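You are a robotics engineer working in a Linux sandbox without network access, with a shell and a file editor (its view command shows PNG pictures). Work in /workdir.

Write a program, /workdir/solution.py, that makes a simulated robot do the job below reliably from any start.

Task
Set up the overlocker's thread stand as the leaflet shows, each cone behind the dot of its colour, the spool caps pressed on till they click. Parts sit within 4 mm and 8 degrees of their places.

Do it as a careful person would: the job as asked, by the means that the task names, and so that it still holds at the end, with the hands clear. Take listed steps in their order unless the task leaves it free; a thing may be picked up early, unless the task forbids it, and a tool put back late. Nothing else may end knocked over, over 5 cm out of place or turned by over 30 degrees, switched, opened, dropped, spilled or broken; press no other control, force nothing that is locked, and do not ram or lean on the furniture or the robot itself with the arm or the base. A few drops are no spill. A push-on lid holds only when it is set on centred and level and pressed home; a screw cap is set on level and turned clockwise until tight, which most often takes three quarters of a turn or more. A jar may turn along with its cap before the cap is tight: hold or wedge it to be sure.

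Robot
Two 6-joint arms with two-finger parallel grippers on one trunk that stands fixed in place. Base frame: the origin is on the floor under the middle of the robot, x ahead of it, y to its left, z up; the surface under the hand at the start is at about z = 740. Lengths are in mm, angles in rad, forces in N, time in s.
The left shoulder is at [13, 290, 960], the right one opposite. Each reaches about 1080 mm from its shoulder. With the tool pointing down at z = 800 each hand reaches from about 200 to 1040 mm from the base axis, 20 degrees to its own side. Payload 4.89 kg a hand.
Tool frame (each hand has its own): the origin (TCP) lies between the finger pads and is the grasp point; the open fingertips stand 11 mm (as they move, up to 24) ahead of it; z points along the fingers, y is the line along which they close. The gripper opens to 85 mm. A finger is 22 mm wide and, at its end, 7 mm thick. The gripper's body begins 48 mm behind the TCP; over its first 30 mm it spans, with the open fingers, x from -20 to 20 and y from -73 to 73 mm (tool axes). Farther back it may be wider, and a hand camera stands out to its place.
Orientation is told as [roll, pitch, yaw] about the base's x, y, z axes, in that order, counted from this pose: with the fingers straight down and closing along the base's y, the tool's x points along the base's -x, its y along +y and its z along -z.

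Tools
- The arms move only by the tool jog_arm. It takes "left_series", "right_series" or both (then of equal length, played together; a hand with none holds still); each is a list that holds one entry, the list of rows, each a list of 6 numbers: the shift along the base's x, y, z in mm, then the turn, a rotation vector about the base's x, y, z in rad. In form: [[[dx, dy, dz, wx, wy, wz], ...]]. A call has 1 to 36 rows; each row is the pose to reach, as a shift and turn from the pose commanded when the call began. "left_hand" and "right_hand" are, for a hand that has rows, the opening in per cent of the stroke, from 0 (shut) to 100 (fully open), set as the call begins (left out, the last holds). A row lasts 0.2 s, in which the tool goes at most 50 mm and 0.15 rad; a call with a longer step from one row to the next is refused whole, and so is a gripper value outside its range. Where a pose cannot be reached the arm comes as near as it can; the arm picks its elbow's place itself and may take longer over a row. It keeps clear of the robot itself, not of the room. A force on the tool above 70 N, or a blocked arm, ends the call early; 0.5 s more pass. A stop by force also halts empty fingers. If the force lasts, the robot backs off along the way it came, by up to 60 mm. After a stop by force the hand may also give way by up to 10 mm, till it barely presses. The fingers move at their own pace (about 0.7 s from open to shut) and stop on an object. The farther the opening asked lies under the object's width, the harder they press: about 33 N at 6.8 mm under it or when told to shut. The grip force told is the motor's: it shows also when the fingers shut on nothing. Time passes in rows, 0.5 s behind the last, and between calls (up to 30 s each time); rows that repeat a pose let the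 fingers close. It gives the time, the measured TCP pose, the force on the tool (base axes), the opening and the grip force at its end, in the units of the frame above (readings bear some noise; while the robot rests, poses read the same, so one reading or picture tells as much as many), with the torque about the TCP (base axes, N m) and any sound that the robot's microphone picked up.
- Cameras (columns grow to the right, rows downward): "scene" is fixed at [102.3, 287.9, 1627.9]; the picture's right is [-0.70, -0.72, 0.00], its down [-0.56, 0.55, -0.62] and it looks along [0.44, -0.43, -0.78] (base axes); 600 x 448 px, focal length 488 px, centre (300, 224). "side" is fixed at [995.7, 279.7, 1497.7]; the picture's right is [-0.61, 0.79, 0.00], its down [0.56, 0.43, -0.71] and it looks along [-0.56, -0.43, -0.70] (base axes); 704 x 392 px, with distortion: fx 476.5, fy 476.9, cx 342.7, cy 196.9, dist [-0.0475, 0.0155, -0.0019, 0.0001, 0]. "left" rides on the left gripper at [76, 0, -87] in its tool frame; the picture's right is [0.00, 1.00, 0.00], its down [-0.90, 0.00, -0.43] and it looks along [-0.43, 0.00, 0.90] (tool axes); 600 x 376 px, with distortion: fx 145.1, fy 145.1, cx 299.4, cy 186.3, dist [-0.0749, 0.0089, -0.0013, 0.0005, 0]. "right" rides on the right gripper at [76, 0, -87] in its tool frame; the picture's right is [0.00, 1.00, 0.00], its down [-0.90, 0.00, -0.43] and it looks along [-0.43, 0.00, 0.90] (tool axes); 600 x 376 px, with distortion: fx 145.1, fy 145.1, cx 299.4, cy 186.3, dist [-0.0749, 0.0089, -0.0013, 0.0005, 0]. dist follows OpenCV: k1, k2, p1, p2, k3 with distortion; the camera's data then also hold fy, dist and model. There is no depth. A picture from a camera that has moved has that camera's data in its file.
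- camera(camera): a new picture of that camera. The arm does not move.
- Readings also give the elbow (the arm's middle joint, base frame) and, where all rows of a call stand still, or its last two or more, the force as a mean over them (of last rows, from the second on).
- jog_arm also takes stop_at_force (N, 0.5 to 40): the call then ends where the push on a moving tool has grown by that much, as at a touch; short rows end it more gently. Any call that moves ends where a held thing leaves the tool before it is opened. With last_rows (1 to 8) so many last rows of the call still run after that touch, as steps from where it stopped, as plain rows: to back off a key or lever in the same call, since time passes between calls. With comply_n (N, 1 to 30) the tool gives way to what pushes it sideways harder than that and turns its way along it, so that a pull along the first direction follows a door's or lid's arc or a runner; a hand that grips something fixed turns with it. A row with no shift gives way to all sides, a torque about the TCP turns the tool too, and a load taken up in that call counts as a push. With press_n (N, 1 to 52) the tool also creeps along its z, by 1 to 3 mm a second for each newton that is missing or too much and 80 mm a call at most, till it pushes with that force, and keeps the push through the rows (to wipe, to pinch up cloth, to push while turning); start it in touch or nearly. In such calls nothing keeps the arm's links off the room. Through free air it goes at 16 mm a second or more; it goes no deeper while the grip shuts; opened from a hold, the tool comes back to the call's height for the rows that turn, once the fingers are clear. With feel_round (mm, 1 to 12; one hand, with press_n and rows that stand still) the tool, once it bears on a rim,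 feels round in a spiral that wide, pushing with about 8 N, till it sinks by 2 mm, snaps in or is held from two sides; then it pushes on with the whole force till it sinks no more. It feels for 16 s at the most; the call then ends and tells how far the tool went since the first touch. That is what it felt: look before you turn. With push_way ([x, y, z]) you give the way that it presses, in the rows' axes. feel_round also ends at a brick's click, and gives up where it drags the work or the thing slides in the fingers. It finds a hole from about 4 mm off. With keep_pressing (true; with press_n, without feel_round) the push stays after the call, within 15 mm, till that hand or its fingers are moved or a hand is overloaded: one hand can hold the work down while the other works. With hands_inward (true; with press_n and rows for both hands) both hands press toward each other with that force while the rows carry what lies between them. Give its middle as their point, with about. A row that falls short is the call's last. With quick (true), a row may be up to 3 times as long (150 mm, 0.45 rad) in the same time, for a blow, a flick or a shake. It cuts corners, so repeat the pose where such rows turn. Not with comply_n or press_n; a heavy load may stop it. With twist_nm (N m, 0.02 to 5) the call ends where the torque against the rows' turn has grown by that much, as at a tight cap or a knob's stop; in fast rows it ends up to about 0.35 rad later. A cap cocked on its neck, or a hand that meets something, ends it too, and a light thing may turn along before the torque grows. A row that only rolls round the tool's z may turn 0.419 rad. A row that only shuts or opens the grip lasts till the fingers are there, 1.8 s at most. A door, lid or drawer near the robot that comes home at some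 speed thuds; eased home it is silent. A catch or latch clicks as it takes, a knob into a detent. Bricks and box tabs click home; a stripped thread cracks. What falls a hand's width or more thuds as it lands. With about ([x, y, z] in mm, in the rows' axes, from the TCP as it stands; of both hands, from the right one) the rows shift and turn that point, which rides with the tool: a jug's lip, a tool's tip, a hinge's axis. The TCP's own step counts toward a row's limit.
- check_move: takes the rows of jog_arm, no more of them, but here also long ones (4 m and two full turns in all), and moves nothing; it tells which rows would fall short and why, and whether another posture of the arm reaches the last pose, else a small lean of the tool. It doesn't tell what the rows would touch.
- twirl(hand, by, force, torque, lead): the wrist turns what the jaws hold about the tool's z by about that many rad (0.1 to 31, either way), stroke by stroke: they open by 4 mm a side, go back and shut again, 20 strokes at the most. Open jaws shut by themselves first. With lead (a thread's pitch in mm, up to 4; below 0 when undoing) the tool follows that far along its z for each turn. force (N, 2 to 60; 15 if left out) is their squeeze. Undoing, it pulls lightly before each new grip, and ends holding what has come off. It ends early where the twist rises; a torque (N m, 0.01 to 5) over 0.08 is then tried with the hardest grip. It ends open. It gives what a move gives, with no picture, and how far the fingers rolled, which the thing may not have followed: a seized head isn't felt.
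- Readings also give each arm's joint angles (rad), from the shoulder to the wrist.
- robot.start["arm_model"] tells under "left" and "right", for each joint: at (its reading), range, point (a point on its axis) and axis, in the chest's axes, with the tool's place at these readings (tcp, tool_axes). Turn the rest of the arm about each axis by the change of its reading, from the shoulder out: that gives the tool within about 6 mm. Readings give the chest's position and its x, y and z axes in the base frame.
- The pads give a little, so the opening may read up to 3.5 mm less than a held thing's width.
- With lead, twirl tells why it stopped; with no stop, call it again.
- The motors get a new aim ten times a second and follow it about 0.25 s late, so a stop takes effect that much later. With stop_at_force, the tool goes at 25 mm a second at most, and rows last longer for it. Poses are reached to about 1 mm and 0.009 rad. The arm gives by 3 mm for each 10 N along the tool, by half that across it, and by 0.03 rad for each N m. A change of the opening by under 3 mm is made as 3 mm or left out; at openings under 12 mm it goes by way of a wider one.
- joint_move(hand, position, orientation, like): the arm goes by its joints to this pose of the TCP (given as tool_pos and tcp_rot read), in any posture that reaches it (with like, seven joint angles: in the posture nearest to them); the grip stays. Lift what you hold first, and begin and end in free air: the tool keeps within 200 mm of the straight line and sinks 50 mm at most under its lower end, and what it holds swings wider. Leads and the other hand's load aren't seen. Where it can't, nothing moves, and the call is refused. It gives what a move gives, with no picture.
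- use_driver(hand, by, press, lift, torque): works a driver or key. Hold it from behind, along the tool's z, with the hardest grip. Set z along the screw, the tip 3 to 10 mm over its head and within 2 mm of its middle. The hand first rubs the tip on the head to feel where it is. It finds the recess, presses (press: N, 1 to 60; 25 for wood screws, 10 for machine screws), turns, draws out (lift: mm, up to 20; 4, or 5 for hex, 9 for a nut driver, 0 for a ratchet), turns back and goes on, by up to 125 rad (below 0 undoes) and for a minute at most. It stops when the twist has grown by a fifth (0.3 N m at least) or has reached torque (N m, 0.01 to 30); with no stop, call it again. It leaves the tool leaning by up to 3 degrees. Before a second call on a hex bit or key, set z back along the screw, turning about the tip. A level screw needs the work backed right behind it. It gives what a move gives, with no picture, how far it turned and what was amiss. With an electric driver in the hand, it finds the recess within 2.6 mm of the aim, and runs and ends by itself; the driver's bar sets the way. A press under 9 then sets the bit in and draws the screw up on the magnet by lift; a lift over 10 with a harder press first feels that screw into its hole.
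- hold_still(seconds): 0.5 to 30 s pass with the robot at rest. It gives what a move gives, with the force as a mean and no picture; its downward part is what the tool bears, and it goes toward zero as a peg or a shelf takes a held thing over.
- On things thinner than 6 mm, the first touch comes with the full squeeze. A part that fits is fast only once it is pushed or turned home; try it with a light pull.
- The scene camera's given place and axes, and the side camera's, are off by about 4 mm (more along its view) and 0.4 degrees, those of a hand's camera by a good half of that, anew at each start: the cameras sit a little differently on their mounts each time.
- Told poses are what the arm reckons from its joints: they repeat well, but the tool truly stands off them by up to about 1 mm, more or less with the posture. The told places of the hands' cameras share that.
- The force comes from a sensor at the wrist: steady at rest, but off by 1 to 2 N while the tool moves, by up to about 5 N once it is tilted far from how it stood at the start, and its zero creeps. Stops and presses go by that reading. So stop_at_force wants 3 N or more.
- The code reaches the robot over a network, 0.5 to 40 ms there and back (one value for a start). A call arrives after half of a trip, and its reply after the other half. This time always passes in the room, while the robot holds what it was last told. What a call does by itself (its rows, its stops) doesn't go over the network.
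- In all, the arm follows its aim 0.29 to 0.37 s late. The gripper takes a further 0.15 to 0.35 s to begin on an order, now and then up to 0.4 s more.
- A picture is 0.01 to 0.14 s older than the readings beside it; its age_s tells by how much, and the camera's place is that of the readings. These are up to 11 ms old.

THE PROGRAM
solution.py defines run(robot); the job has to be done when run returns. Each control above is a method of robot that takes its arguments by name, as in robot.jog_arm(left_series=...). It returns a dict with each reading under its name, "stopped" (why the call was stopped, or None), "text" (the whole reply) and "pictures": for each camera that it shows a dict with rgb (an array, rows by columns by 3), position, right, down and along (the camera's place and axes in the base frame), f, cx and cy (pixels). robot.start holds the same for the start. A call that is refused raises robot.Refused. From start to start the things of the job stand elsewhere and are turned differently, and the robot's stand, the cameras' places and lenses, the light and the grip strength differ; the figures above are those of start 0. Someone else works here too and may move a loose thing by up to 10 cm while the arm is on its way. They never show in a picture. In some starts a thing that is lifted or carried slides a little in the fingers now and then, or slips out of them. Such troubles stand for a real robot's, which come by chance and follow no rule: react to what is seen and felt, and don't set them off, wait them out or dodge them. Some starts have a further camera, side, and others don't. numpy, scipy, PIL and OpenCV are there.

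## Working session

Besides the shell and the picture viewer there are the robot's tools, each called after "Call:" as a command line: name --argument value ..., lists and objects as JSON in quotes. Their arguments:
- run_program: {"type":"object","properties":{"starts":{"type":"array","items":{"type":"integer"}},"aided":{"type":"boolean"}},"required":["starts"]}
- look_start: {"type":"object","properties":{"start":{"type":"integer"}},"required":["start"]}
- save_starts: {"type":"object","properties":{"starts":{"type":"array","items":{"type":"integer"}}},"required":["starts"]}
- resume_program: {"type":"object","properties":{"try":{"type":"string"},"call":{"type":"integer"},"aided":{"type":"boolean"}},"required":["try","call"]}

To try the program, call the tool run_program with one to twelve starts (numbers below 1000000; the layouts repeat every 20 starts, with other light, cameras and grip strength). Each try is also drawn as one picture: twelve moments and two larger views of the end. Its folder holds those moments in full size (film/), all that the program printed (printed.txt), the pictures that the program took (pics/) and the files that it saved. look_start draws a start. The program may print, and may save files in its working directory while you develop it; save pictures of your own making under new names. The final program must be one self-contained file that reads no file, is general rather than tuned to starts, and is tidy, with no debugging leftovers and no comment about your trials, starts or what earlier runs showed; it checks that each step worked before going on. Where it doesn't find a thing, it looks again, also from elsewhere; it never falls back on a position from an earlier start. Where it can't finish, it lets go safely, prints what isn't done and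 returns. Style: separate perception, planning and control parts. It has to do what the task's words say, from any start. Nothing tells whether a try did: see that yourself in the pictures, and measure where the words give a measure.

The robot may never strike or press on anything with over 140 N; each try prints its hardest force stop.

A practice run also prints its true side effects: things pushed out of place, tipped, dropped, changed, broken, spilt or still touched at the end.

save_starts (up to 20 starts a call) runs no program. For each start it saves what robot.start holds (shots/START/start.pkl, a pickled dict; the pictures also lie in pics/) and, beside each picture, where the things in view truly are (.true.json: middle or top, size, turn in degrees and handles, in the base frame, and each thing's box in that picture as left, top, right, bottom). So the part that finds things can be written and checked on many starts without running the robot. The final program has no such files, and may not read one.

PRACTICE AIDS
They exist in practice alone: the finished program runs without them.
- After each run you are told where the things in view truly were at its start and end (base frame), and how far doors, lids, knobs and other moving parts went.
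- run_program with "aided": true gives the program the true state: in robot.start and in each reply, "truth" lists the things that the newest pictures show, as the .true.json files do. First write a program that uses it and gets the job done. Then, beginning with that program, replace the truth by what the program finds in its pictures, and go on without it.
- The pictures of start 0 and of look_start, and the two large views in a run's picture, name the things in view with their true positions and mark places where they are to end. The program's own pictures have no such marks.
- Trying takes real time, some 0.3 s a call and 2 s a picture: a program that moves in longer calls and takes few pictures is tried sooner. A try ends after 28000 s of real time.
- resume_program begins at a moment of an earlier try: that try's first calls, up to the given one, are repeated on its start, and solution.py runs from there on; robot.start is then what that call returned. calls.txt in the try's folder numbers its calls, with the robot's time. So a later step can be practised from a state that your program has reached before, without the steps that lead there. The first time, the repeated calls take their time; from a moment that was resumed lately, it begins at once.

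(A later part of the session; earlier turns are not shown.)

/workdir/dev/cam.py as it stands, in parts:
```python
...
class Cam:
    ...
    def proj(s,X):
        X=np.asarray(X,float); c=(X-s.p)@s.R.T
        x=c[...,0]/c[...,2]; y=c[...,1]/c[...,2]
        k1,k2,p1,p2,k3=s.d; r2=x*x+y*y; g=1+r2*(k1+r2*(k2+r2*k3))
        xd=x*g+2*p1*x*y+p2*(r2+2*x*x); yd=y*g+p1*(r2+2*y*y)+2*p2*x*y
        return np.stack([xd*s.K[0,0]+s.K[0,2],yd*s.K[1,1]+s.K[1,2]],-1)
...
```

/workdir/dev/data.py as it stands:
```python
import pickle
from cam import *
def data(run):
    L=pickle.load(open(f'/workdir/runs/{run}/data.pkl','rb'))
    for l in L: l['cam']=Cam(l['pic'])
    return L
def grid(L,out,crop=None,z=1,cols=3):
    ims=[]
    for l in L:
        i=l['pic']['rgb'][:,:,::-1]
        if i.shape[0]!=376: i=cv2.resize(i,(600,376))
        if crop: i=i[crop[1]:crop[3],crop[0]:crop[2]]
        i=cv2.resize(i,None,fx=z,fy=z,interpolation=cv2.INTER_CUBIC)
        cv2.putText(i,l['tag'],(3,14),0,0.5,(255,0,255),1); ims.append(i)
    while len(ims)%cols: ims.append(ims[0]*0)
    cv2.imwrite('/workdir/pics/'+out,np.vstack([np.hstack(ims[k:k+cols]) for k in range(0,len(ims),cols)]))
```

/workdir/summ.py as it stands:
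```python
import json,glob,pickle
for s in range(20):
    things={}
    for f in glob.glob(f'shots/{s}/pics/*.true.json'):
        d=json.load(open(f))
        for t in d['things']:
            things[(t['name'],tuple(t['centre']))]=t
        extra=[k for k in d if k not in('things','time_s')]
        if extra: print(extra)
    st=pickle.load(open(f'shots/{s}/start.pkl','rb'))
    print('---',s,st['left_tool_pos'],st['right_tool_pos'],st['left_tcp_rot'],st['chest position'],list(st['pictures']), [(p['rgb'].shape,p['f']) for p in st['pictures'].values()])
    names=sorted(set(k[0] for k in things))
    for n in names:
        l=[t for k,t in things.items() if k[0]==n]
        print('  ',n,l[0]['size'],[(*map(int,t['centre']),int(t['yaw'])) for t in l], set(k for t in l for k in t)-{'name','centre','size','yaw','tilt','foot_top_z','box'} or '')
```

View /workdir/pics/a.png

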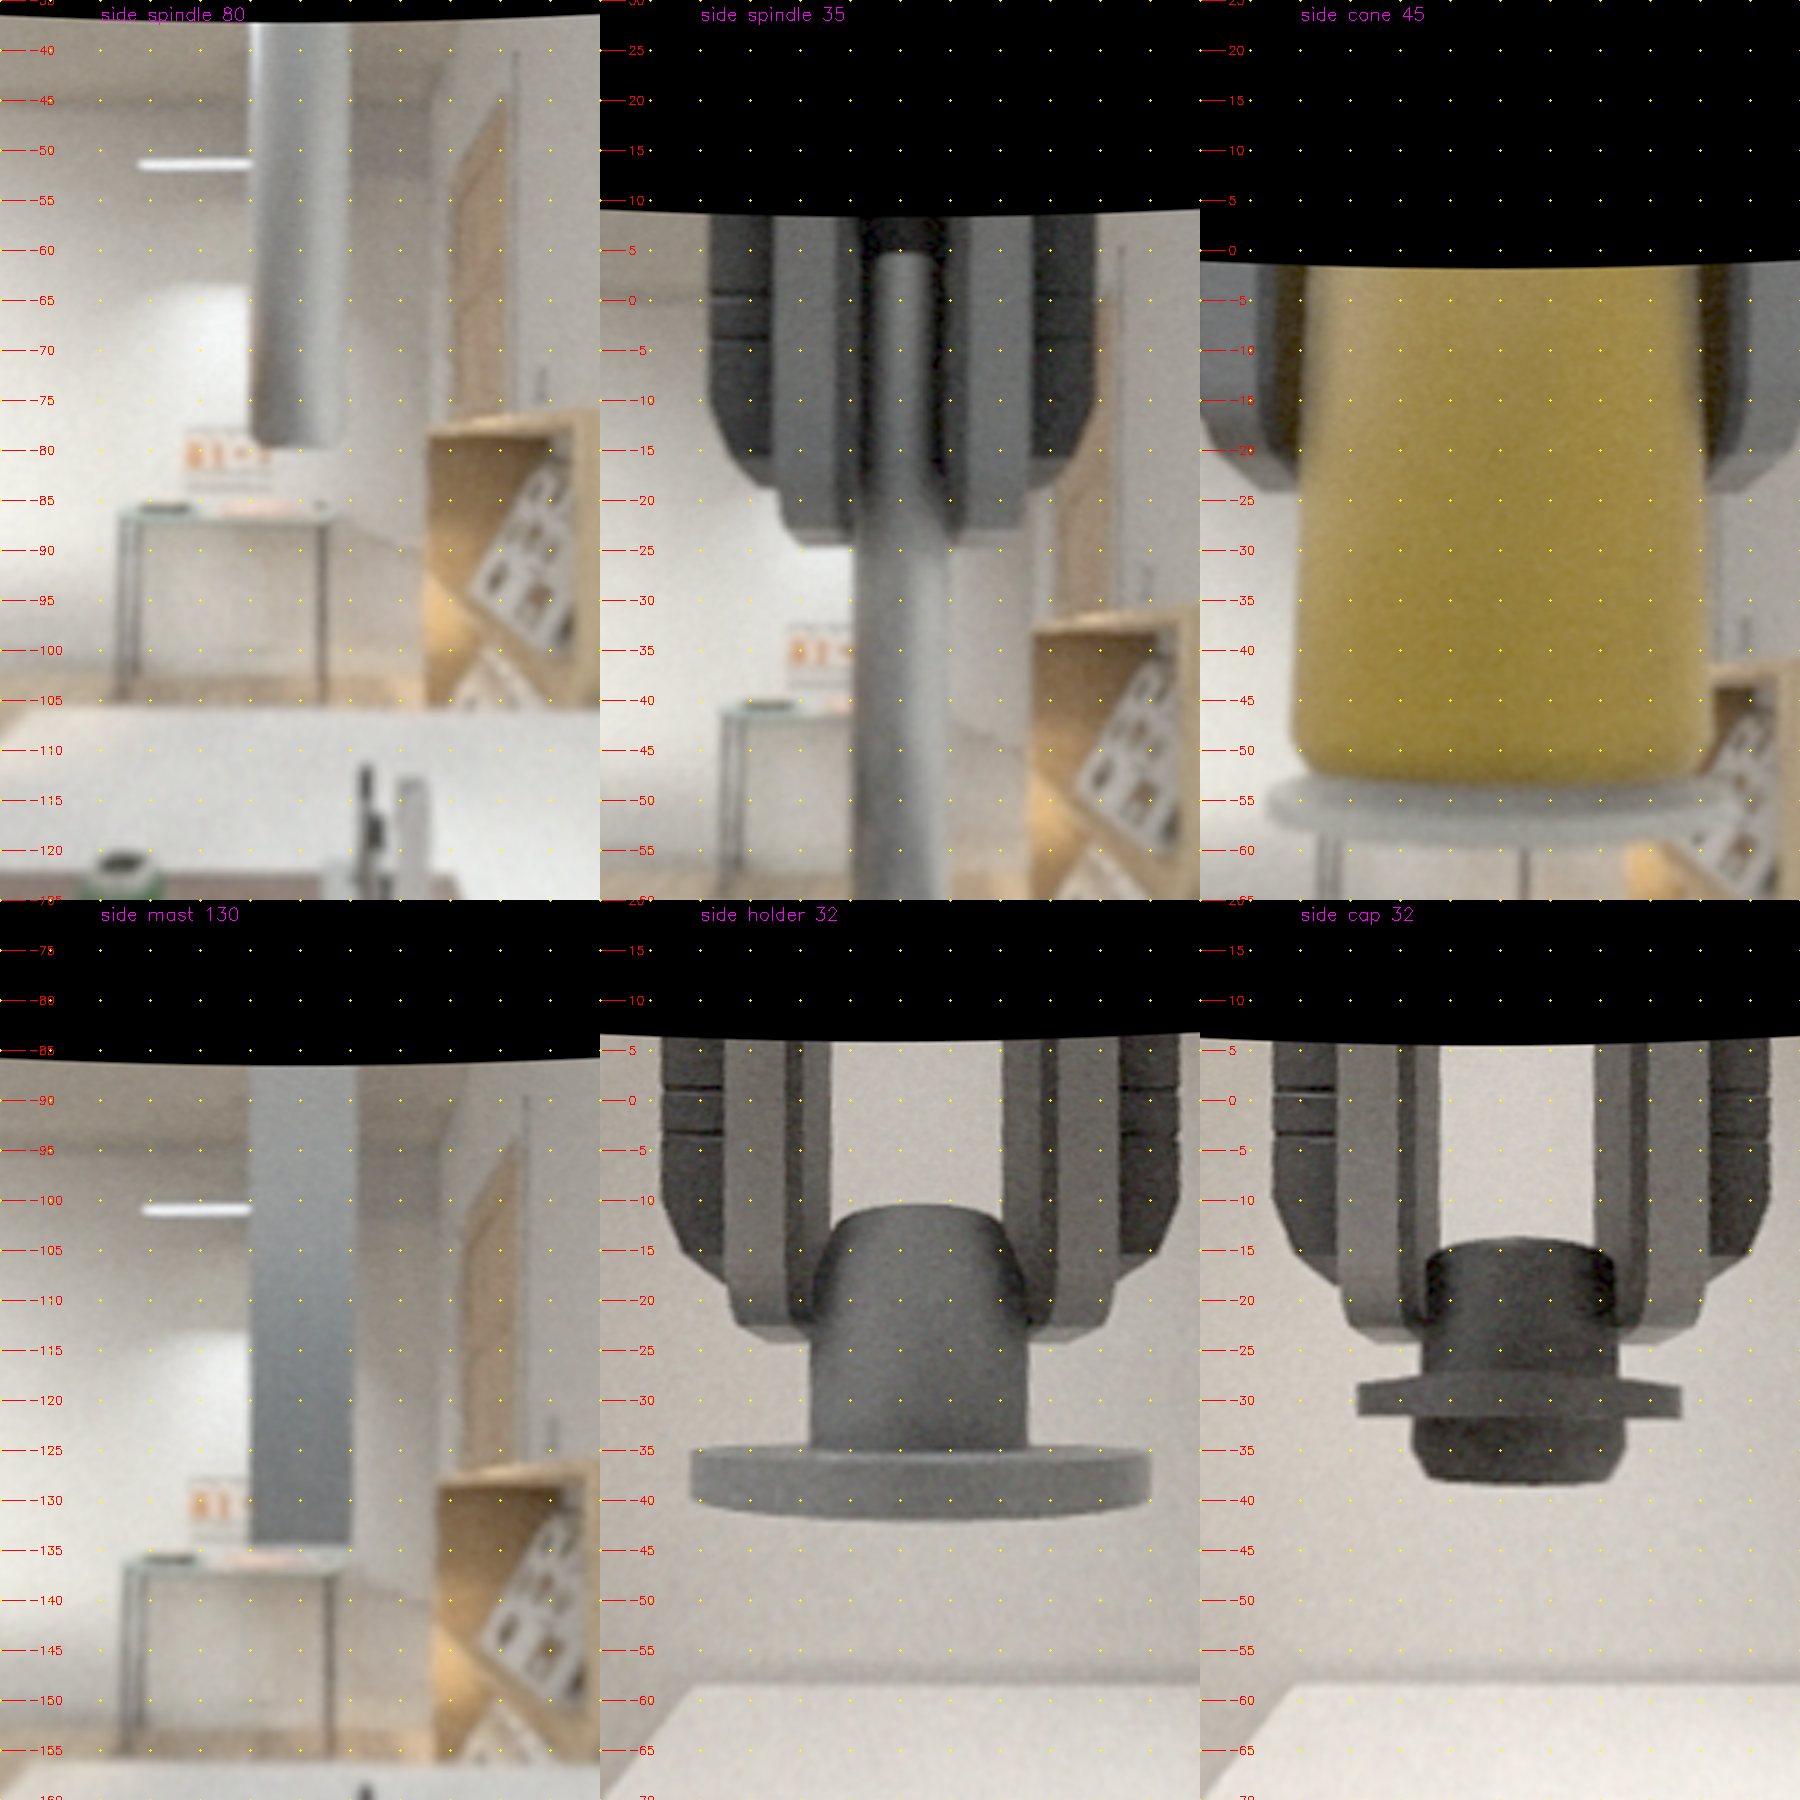

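View /workdir/pics/b.png

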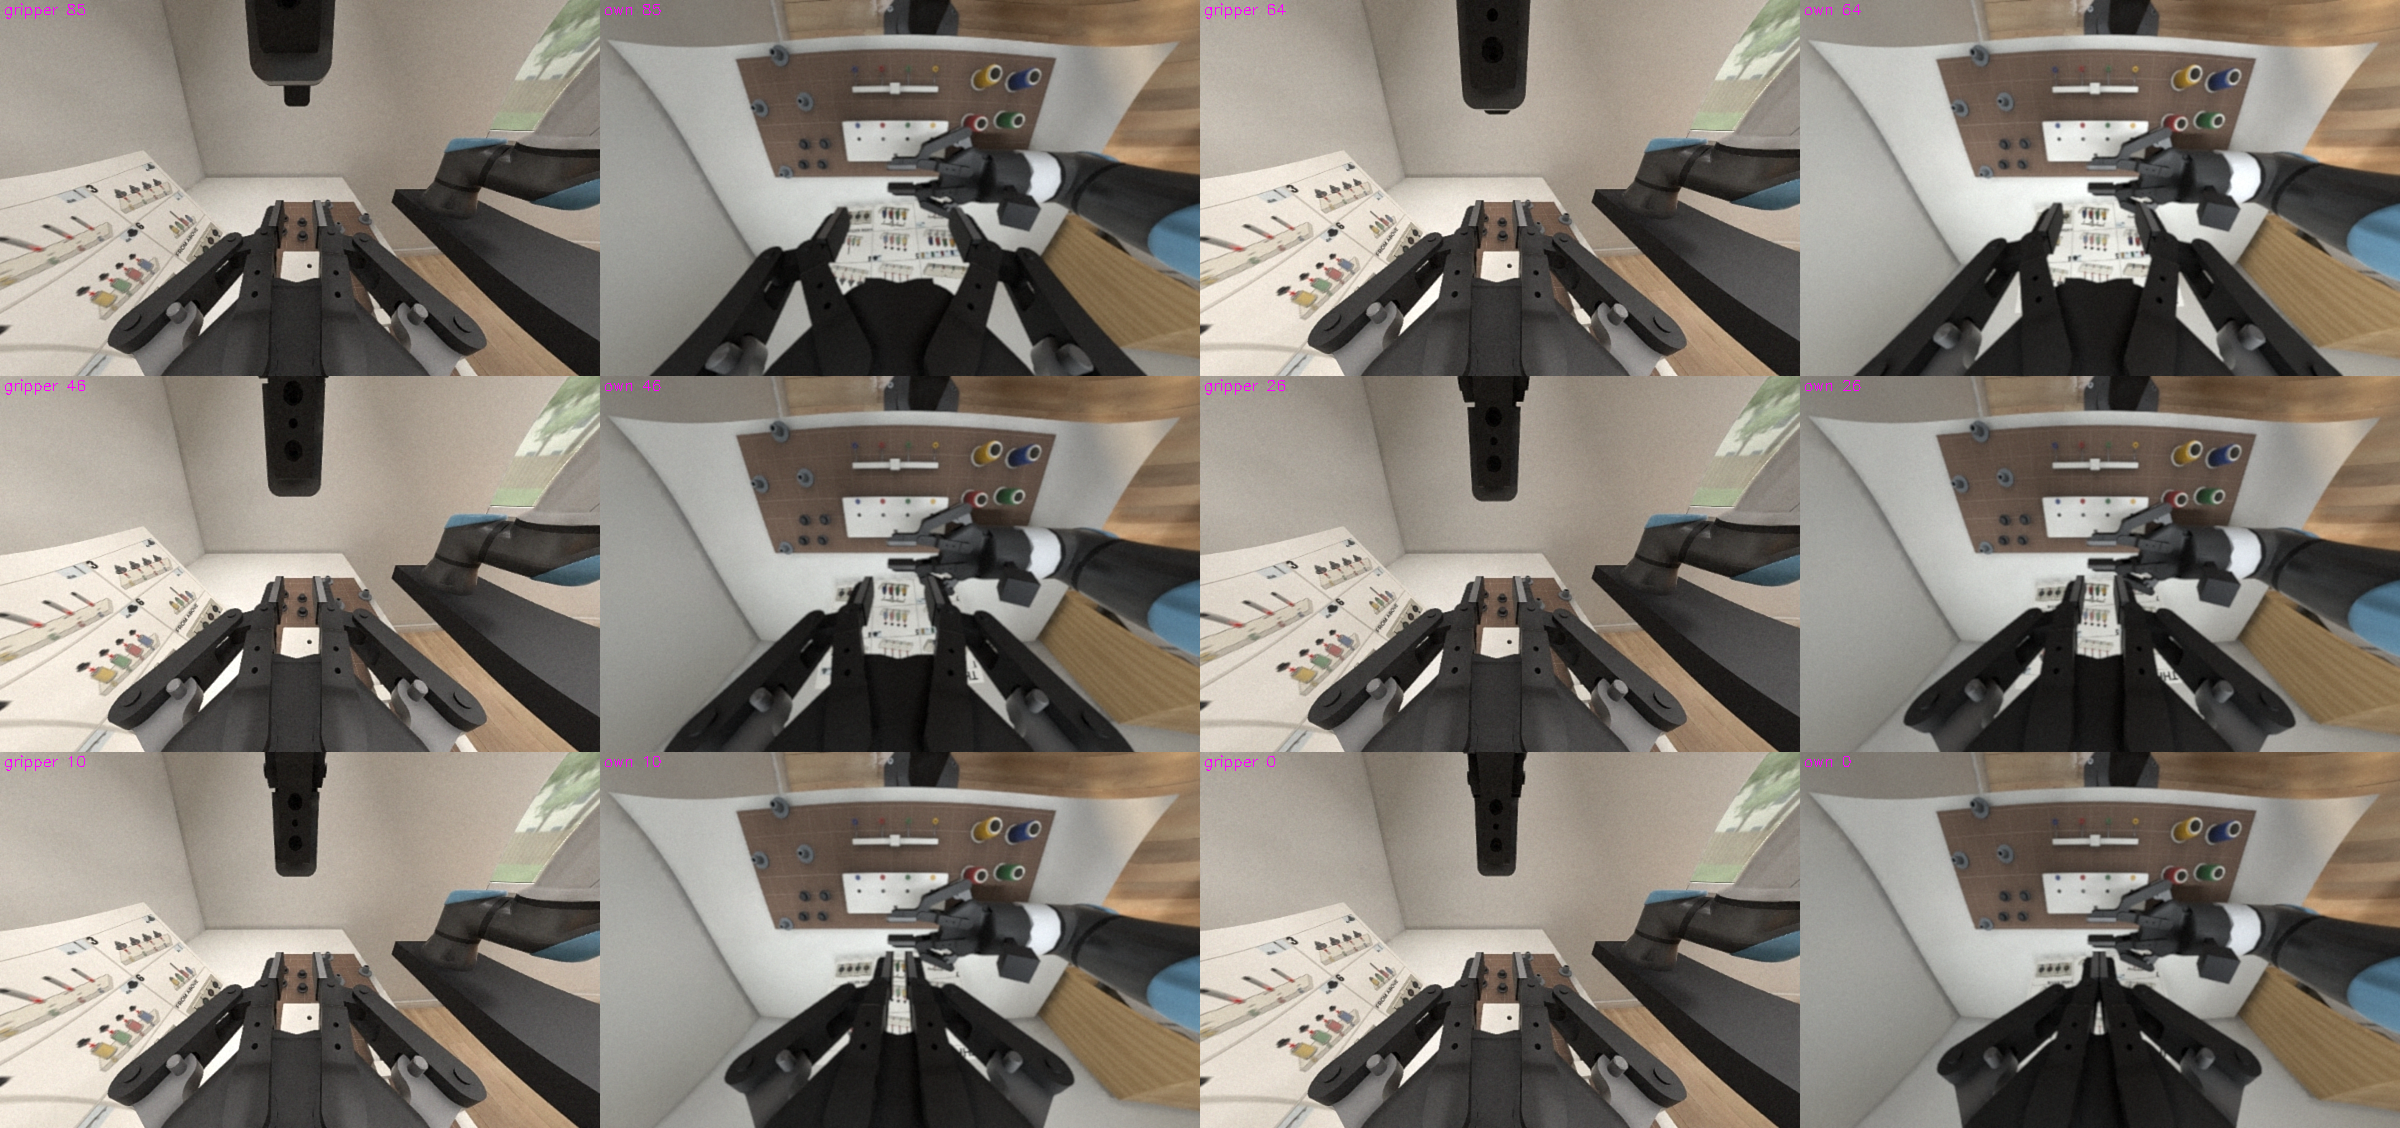

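```bash
cd /workdir/dev
cat > t.py <<'E'
from data import *
import glob,os
S=[]
for r in sorted(glob.glob('../runs/00[89]*')):
    L=data(os.path.basename(r)); s=[l for l in L if l['tag']=='survey']
    x=s[len(S)%2]; x['tag']=os.path.basename(r); S.append(x)
grid(S,'a.png',crop=(0,0,600,300),cols=3)
E
python t.py; python ../summ.py | head -60
```

```text
Traceback (most recent call last):
  File "/workdir/dev/../summ.py", line 10, in <module>
    st=pickle.load(open(f'shots/{s}/start.pkl','rb'))
                   ~~~~^^^^^^^^^^^^^^^^^^^^^^^^^^^^^
FileNotFoundError: [Errno 2] No such file or directory: 'shots/0/start.pkl'
```

View /workdir/pics/a.png

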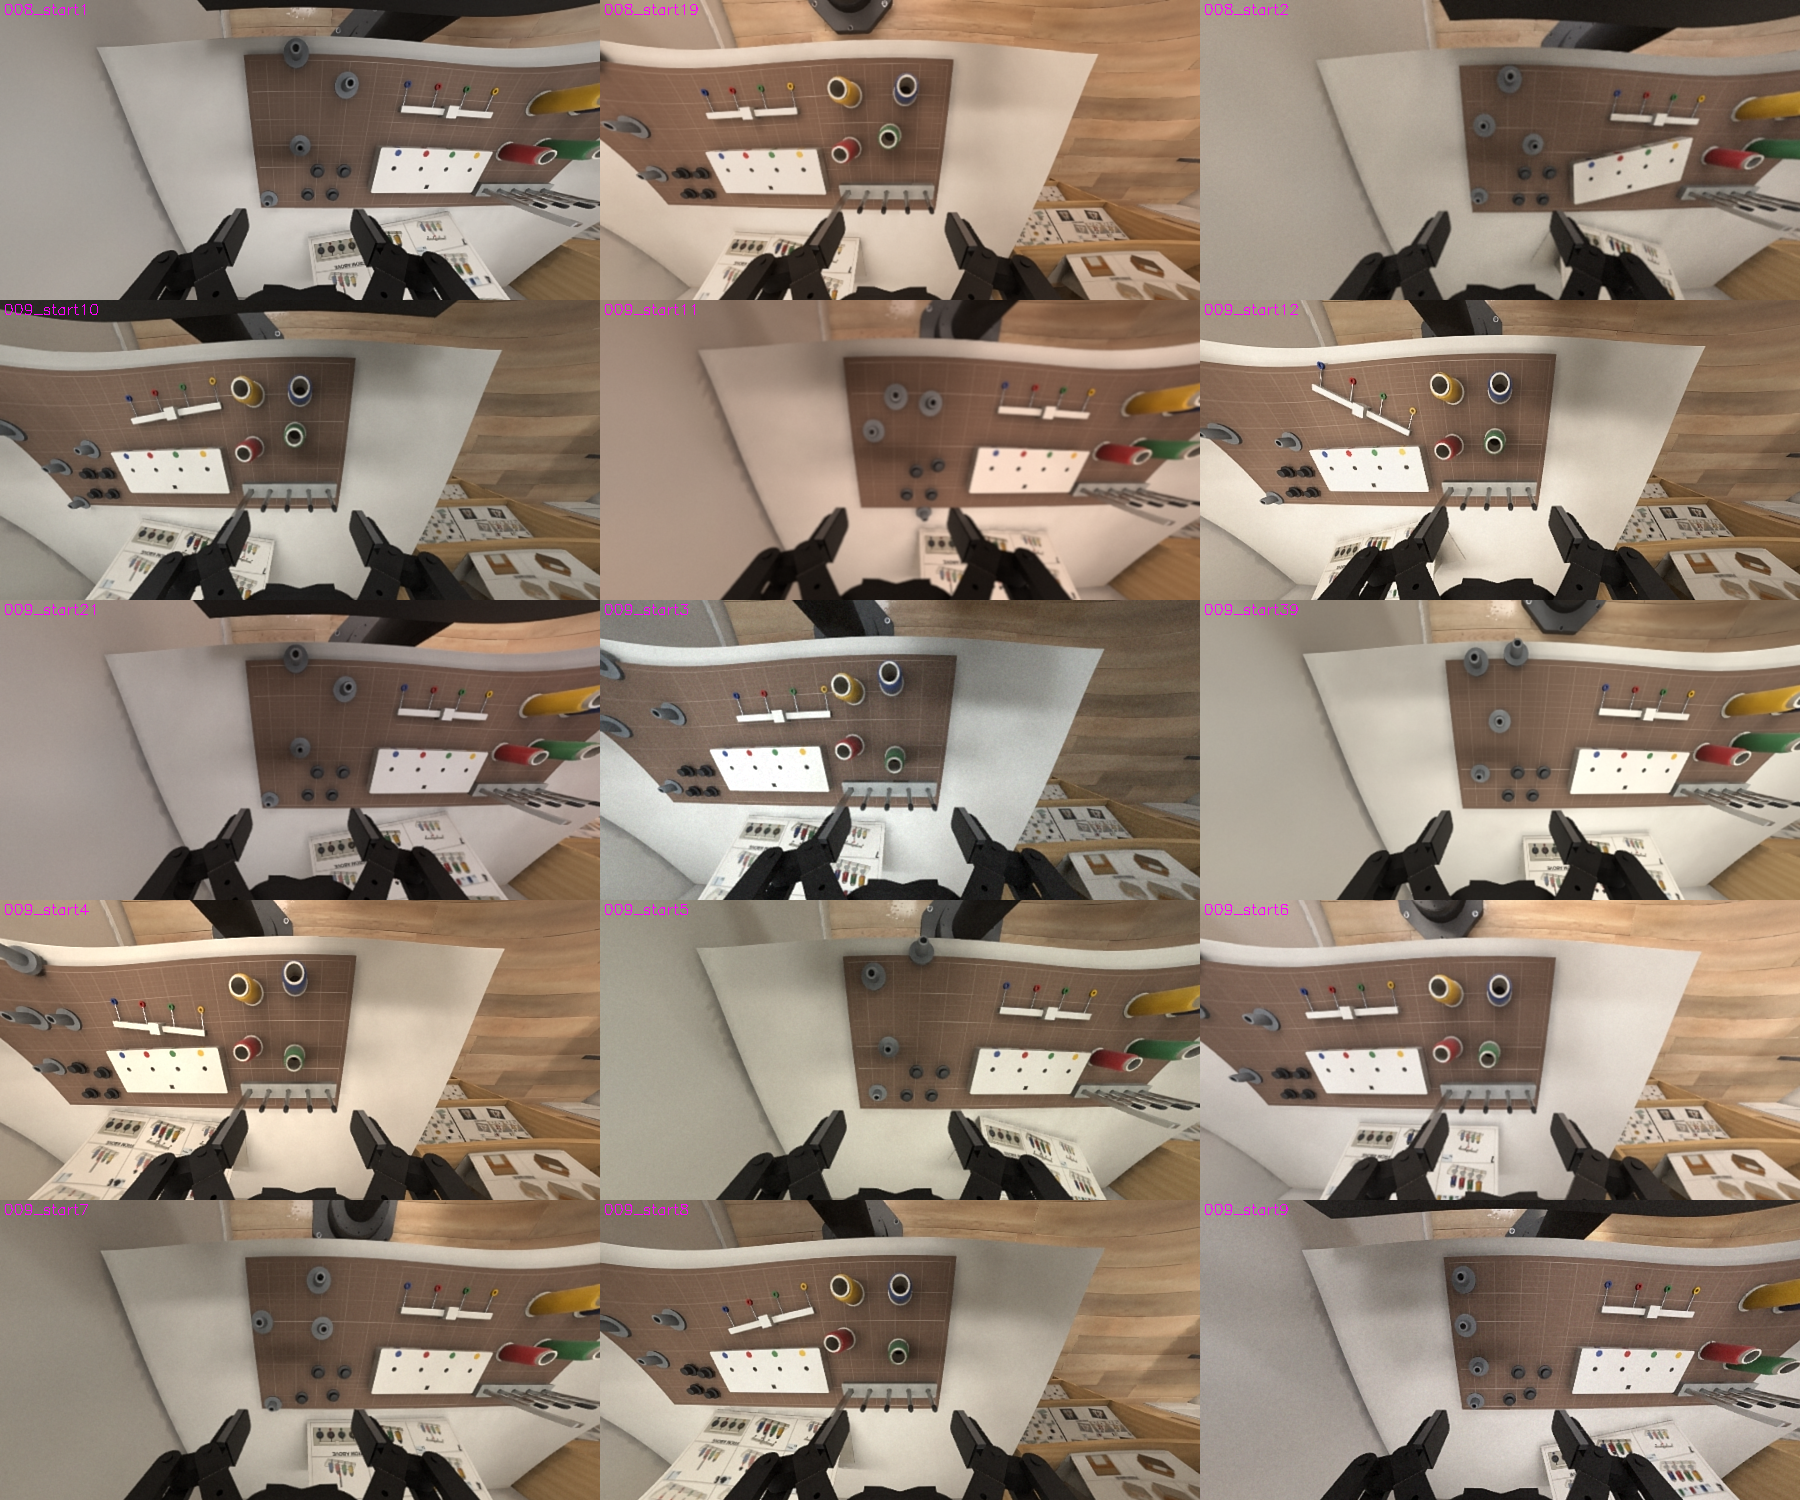

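```bash
cd /workdir/dev; cat > t.py <<'E'
from data import *
import glob,os
np.set_printoptions(precision=2,suppress=True,linewidth=200)
for r in sorted(glob.glob('../runs/00[89]*'))[::2]:
    L=data(os.path.basename(r))
    b=[t for t in L[1]['truth'] if t['name']=='thread stand base'][0]
    for h in ('left','right'):
        out=[]
        for l in L:
            if l['h']!=h or not (l['tag'].startswith(('survey','base','placed'))): continue
            c=l['cam']; P=np.array([[b['centre'][0]+u,b['centre'][1]+v,773] for u in (15,25) for v in (-120,-64,64,120)])
            uv=c.proj(P).round().astype(int); ok=(uv[:,0]>0)&(uv[:,0]<600)&(uv[:,1]>0)&(uv[:,1]<195)
            if ok.sum()<3: continue
            out.append(int(np.median(c.rgb[uv[ok,1],uv[ok,0],1])))
        print(os.path.basename(r),h,out)
print(L[0]['truth'][:16]); print(L[0]['pic'].keys())
E
python t.py; cd ..; python summ.py | head -70
```

```text
008_start1 left [219, 204, 197, 169, 214, 181, 193, 216, 178, 193, 207, 198, 130, 149]
008_start1 right [223, 201, 220, 194, 184, 176]
008_start2 left [218, 206, 189, 183, 156, 183, 196, 108, 121, 178, 169, 135, 139]
008_start2 right [190, 191, 202, 209, 212, 182, 162]
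009_start11 left [214, 182, 179, 151, 175, 175, 189, 163, 177, 186, 163, 122, 141]
009_start11 right [218, 191, 194, 189, 166, 194, 177, 180]
009_start21 left [239, 220, 193, 193, 197, 212, 195, 178, 197, 186, 126, 158]
009_start21 right [193, 195, 188, 169, 185, 200, 186, 168]
009_start39 left [252, 218, 233, 213, 207, 210, 244, 189, 197, 222, 204, 182, 164]
009_start39 right [249, 225, 225, 210, 211, 217, 192]
009_start5 left [254, 207, 173, 171, 169, 181, 176, 173, 183, 194, 175, 142, 138]
009_start5 right [222, 218, 204, 192, 175, 188, 215]
009_start7 left [236, 168, 187, 173, 170, 189, 187, 164, 192, 151, 137]
009_start7 right [218, 209, 226, 193, 204, 206, 232, 188]
009_start9 left [255, 255, 255, 235, 237, 239, 233, 231, 251, 236, 162, 180]
009_start9 right [225, 235, 226, 194, 231, 231, 211, 210]
[{'name': 'thread stand base', 'centre': [444.0, 52.0, 761.0], 'size': [270.0, 104.0, 24.0], 'yaw': -90.0, 'tilt': 0, 'foot_top_z': [749.0, 773.0]}, {'name': 'spindle', 'centre': [492.0, 418.0, 797.0], 'size': [10.0, 10.0, 96.0], 'yaw': -90.0, 'tilt': 0, 'foot_top_z': [749.0, 845.0]}, {'name': 'cone holder', 'centre': [274.0, -314.0, 762.0], 'size': [44.0, 44.0, 26.0], 'yaw': 141.0, 'tilt': 0, 'foot_top_z': [749.0, 775.0]}, {'name': 'overlocker cone', 'centre': [287.0, 280.0, 782.0], 'size': [45.0, 45.0, 66.0], 'yaw': -59.0, 'tilt': 0, 'foot_top_z': [749.0, 815.0]}, {'name': 'spindle', 'centre': [492.0, 373.0, 797.0], 'size': [10.0, 10.0, 96.0], 'yaw': -90.0, 'tilt': 0, 'foot_top_z': [749.0, 845.0]}, {'name': 'cone holder', 'centre': [353.0, -317.0, 762.0], 'size': [44.0, 44.0, 26.0], 'yaw': -20.0, 'tilt': 0, 'foot_top_z': [749.0, 775.0]}, {'name': 'overlocker cone', 'centre': [418.0, 343.0, 782.0], 'size': [45.0, 45.0, 66.0], 'yaw': 99.0, 'tilt': 0, 'foot_top_z': [749.0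, 815.0]}, {'name': 'spindle', 'centre': [493.0, 328.0, 797.0], 'size': [10.0, 10.0, 96.0], 'yaw': -90.0, 'tilt': 0, 'foot_top_z': [749.0, 845.0]}, {'name': 'cone holder', 'centre': [439.0, -296.0, 762.0], 'size': [44.0, 44.0, 26.0], 'yaw': 135.0, 'tilt': 0, 'foot_top_z': [749.0, 775.0]}, {'name': 'overlocker cone', 'centre': [393.0, 252.0, 782.0], 'size': [45.0, 45.0, 66.0], 'yaw': -90.0, 'tilt': 0, 'foot_top_z': [749.0, 815.0]}, {'name': 'spindle', 'centre': [493.0, 283.0, 797.0], 'size': [10.0, 10.0, 96.0], 'yaw': -90.0, 'tilt': 0, 'foot_top_z': [749.0, 845.0]}, {'name': 'cone holder', 'centre': [528.0, -309.0, 762.0], 'size': [44.0, 44.0, 26.0], 'yaw': 141.0, 'tilt': 0, 'foot_top_z': [749.0, 775.0]}, {'name': 'overlocker cone', 'centre': [293.0, 352.0, 782.0], 'size': [45.0, 45.0, 66.0], 'yaw': -90.0, 'tilt': 0, 'foot_top_z': [749.0, 815.0]}, {'name': 'square mast', 'centre': [493.0, 238.0, 824.0], 'size': [10.0, 10.0, 150.0], 'yaw': -90.0, 'tilt': 0, 'foot_top_z': [749.0, 899.0]}, {'name': 'thread guide', 'centre': [300.0, 52.0, 759.0], 'size': [208.0, 61.0, 20.0], 'yaw': -90.0, 'tilt': 0, 'foot_top_z': [749.0, 769.0]}, {'name': 'spool cap', 'centre': [450.0, -147.0, 760.0], 'size': [32.0, 32.0, 22.0], 'yaw': -90.0, 'tilt': 0, 'foot_top_z': [749.0, 771.0]}]
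dict_keys(['position', 'right', 'down', 'along', 'f', 'cx', 'cy', 'fy', 'dist', 'model', 'age_s', 'rgb'])
--- 0 [552.2, 97.0, 1037.7] [591.2, -444.6, 1099.1] [-0.001, 0.0, 0.002] [0.1, -0.1, 959.9] ['scene', 'right', 'left', 'side'] [((448, 600, 3), 488.5), ((376, 600, 3), 145.1), ((376, 600, 3), 145.1), ((392, 704, 3), 476.5)]
   cone holder [44.0, 44.0, 26.0] [(338, -417, 762, -74), (450, -508, 762, 163), (636, -490, 762, 180), (442, -374, 762, -170)] 
   overlocker cone [45.0, 45.0, 66.0] [(395, 70, 782, -90), (485, 150, 782, -90), (495, 60, 782, -90), (395, 160, 782, -90)] 
   spindle [10.0, 10.0, 96.0] [(595, 225, 797, -90), (595, 180, 797, -90), (595, 135, 797, -90), (595, 90, 797, -90)] 
   spool cap [32.0, 32.0, 22.0] [(550, -340, 760, -90)] 
   square mast [10.0, 10.0, 150.0] [(595, 45, 824, -90)] 
   thread guide [208.0, 61.0, 20.0] [(401, -140, 759, -90)] 
   thread stand base [270.0, 104.0, 24.0] [(545, -140, 761, -90)] 
--- 1 [538.9, 153.7, 1086.2] [606.0, -486.0, 1084.5] [0.0, 0.0, 0.0] [0.1, -0.2, 960.0] ['scene', 'right', 'left', 'side'] [((448, 600, 3), 495.2), ((376, 600, 3), 145.1), ((376, 600, 3), 145.1), ((392, 704, 3), 355.8)]
   cone holder [44.0, 44.0, 26.0] [(284, -304, 762, 149), (236, -397, 762, 150), (396, -389, 762, -1), (526, -466, 762, 31)] 
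   overlocker cone [45.0, 45.0, 66.0] [(295, 120, 782, -90), (385, 200, 782, -90), (395, 110, 782, -90), (295, 210, 782, -90)] 
   spindle [10.0, 10.0, 96.0] [(495, 275, 797, -90), (495, 230, 797, -90), (495, 185, 797, -90), (495, 140, 797, -90)] 
   spool cap [32.0, 32.0, 22.0] [(450, -290, 760, -90)] 
   square mast [10.0, 10.0, 150.0] [(495, 95, 824, -90)] 
   thread guide [208.0, 61.0, 20.0] [(301, -90, 759, -90)] 
   thread stand base [270.0, 104.0, 24.0] [(445, -90, 761, -90)] 
--- 2 [474.0, -13.3, 1104.2] [513.4, -528.5, 1022.1] [0.0, 0.0, 0.0] [-0.0, -0.0, 960.1] ['scene', 'right', 'left', 'side'] [((448, 600, 3), 615.4), ((376, 600, 3), 145.1), ((376, 600, 3), 145.1), ((392, 704, 3), 428.9)]
   cone holder [44.0, 44.0, 26.0] [(378, -396, 762, -72), (260, -448, 762, -46), (340, -497, 762, 18), (502, -518, 762, -97)] 
   overlocker cone [45.0, 45.0, 66.0] [(295, 70, 782, -90), (376, 159, 782, -172), (395, 60, 782, -90), (295, 160, 782, -90)] 
   spindle [10.0, 10.0, 96.0] [(495, 225, 797, -90), (495, 180, 797, -90), (495, 135, 797, -90), (495, 90, 797, -90)] 
   spool cap [32.0, 32.0, 22.0] [(440, -353, 760, 87)] 
   square mast [10.0, 10.0, 150.0] [(495, 45, 824, -90)] 
   thread guide [208.0, 61.0, 20.0] [(301, -140, 759, -90)] 
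   thread stand base [270.0, 104.0, 24.0] [(434, -166, 761, -76)] 
--- 3 [669.3, 212.8, 1030.1] [546.7, -277.3, 1074.6] [0.0, 0.0, 0.0] [-0.1, -0.0, 960.1] ['scene', 'right', 'left', 'side'] [((448, 600, 3), 471.2), ((376, 600, 3), 145.1), ((376, 600, 3), 145.1), ((392, 704, 3), 489.6)]
   cone holder [44.0, 44.0, 26.0] [(290, -307, 762, -179), (549, -389, 762, -147), (368, -247, 762, -12), (396, -399, 762, -123)] 
   overlocker cone [45.0, 45.0, 66.0] [(345, 170, 782, -90), (470, 249, 782, -5), (445, 160, 782, -90), (330, 243, 782, 18)] 
   spindle [10.0, 10.0, 96.0] [(545, 325, 797, -90), (545, 280, 797, -90), (545, 235, 797, -90), (545, 190, 797, -90)] 
   spool cap [32.0, 32.0, 22.0] [(500, -240, 760, -90)] 
   square mast [10.0, 10.0, 150.0] [(545, 145, 824, -90)] 
   thread guide [208.0, 61.0, 20.0] [(364, 19, 759, -90)] 
   thread stand base [270.0, 104.0, 24.0] [(495, -40, 761, -90)] 
--- 4 [582.0, 180.5, 1057.8] [686.2, -406.8, 1004.7] [0.0, -0.002, 0.002] [-0.1, 0.1, 959.8] ['scene', 'right', 'left', 'side'] [((448, 600, 3), 525.6), ((376, 600, 3), 145.1), ((376, 600, 3), 145.1), ((392, 704, 3), 509.1)]
   cone holder [44.0, 44.0, 26.0] [(279, -253, 761, -57), (376, -328, 762, -38), (377, -254, 762, 159), (485, -380, 762, -125)] 
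   overlocker cone [45.0, 45.0, 66.0] [(345, 170, 782, -90), (464, 250, 782, 115), (445, 160, 782, -90), (330, 252, 782, -169)] 
   spindle [10.0, 10.0, 96.0] [(545, 325, 797, -90), (545, 280, 797, -90), (545, 235, 797, -90), (545, 190, 797, -90)] 
   spool cap [32.0, 32.0, 22.0] [(500, -240, 760, -90)] 
   square mast [10.0, 10.0, 150.0] [(545, 145, 824, -90)] 
   thread guide [208.0, 61.0, 20.0] [(383, -33, 759, -98)] 
   thread stand base [270.0, 104.0, 24.0] [(495, -40, 761, -90)] 
--- 5 [607.4, 204.2, 1095.9] [714.1, -301.2, 996.1] [0.0, 0.0, 0.0] [0.1, 0.1, 959.9] ['scene', 'right', 'left', 'side'] [((448, 600, 3), 495.0), ((376, 600, 3), 145.1), ((376, 600, 3), 145.1), ((392, 704, 3), 427.2)]
   cone holder [44.0, 44.0, 26.0] [(327, -301, 760, 73), (606, -390, 762, 78), (369, -386, 762, -26), (497, -361, 762, 121)] 
   overlocker cone [45.0, 45.0, 66.0] [(395, 170, 782, -90), (482, 236, 782, 127), (506, 145, 782, 43), (395, 260, 782, -90)] 
   spindle [10.0, 10.0, 96.0] [(595, 325, 797, -90), (595, 280, 797, -90), (595, 235, 797, -90), (595, 190, 797, -90)] 
   spool cap [32.0, 32.0, 22.0] [(550, -240, 760, -90)] 
   square mast [10.0, 10.0, 150.0] [(595, 145, 824, -90)] 
   thread guide [208.0, 61.0, 20.0] [(401, -40, 759, -90)] 
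   thread stand base [270.0, 104.0, 24.0] [(545, -40, 761, -90)] 
--- 6 [661.4, 346.3, 998.8] [650.6, -248.1, 1041.8] [0.0, 0.0, 0.0] [-0.0, -0.1, 960.0] ['scene', 'right', 'left', 'side'] [((448, 600, 3), 615.4), ((376, 600, 3), 145.1), ((376, 600, 3), 145.1), ((392, 704, 3), 509.1)]
   cone holder [44.0, 44.0, 26.0] [(626, -205, 762, 141), (606, -333, 762, -158), (759, -356, 762, 139), (524, -265, 759, 61)] 
   overlocker cone [45.0, 45.0, 66.0] [(595, 220, 782, -90), (705, 290, 782, 46), (695, 210, 782, -90), (595, 310, 782, -90)] 
   spindle [10.0, 10.0, 96.0] [(795, 375, 797, -90), (795, 330, 797, -90), (795, 285, 797, -90), (795, 240, 797, -90)] 
   spool cap [32.0, 32.0, 22.0] [(750, -190, 760, -90)] 
   square mast [10.0, 10.0, 150.0] [(795, 195, 824, -90)] 
   thread guide [208.0, 61.0, 20.0] [(601, 10, 759, -90)] 
   thread stand base [270.0, 104.0, 24.0] [(745, 10, 761, -90)] 
--- 7 [529.1, 290.0, 1075.8] [537.7, -159.2, 997.2] [0.0, 0.0, 0.0] [0.1, -0.1, 960.0] ['scene', 'right', 'left', 'side'] [((448, 600, 3), 489.5), ((376, 600, 3), 145.1), ((376, 600, 3), 145.1), ((392, 704, 3), 509.1)]
   cone holder [44.0, 44.0, 26.0] [(558, -246, 762, 10), (474, -257, 762, 100), (738, -359, 762, -94), (546, -367, 762, 169)] 
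   overlocker cone [45.0, 45.0, 66.0] [(495, 220, 782, -90), (585, 300, 782, -90), (595, 210, 782, -90), (498, 324, 782, 8)] 
   spindle [10.0, 10.0, 96.0] [(695, 375, 797, -90), (695, 330, 797, -90), (695, 285, 797, -90), (695, 240, 797, -90)] 
   spool cap [32.0, 32.0, 22.0] [(650, -190, 760, -90)] 
   square mast [10.0, 10.0, 150.0] [(695, 195, 824, -90)] 
   thread guide [208.0, 61.0, 20.0] [(501, 10, 759, -90)] 
   thread stand base [270.0, 104.0, 24.0] [(645, 10, 761, -90)] 
--- 8 [549.5, 108.3, 1058.1] [537.6, -258.6, 1012.6] [0.0, 0.002, 0.0] [-0.0, 0.0, 960.0] ['scene', 'right', 'left', 'side'] [((448, 600, 3), 522.2), ((376, 600, 3), 145.1), ((376, 600, 3), 145.1), ((392, 704, 3), 499.7)]
   cone holder [44.0, 44.0, 26.0] [(390, -449, 762, -28), (292, -421, 762, -67), (375, -302, 762, 20), (465, -418, 762, 70)] 
   overlocker cone [45.0, 45.0, 66.0] [(345, 120, 782, -90), (452, 207, 782, -157), (429, 94, 782, 167), (345, 210, 782, -90)] 
   spindle [10.0, 10.0, 96.0] [(545, 275, 797, -90), (545, 230, 797, -90), (545, 185, 797, -90), (545, 140, 797, -90)] 
   spool cap [32.0, 32.0, 22.0] [(500, -290, 760, -90)] 
   square mast [10.0, 10.0, 150.0] [(545, 95, 824, -90)] Traceback (most recent call last):
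  File "/workdir/summ.py", line 15, in <module>
    print('  ',n,l[0]['size'],[(*map(int,t['centre']),int(t['yaw'])) for t in l], set(k for t in l for k in t)-{'name','centre','size','yaw','tilt','foot_top_z','box'} or '')
    ~~~~~^^^^^^^^^^^^^^^^^^^^^^^^^^^^^^^^^^^^^^^^^^^^^^^^^^^^^^^^^^^^^^^^^^^^^^^^^^^^^^^^^^^^^^^^^^^^^^^^^^^^^^^^^^^^^^^^^^^^^^^^^^^^^^^^^^^^^^^^^^^^^^^^^^^^^^^^^^^^^^^^^^^^^
BrokenPipeError: [Errno 32] Broken pipe
```

```bash
cd /workdir/dev; cat > t.py <<'E'
from data import *
ims=[]
for r in ('009_start5','009_start9'):
    L=data(r)
    S=[l for l in L if l['tag'] in ('over thread guide','at thread guide','hover thread guide','placed thread guide','over square mast','at overlocker cone','over overlocker cone')]
    S=S[:2]+S[-5:]+[l for l in L if l['tag']=='base90low'][:1]
    ims+=S
grid(ims[:8],'a.png',crop=(100,0,500,376),z=1.5,cols=4)
E
python t.py
```

```text
(no output)
```

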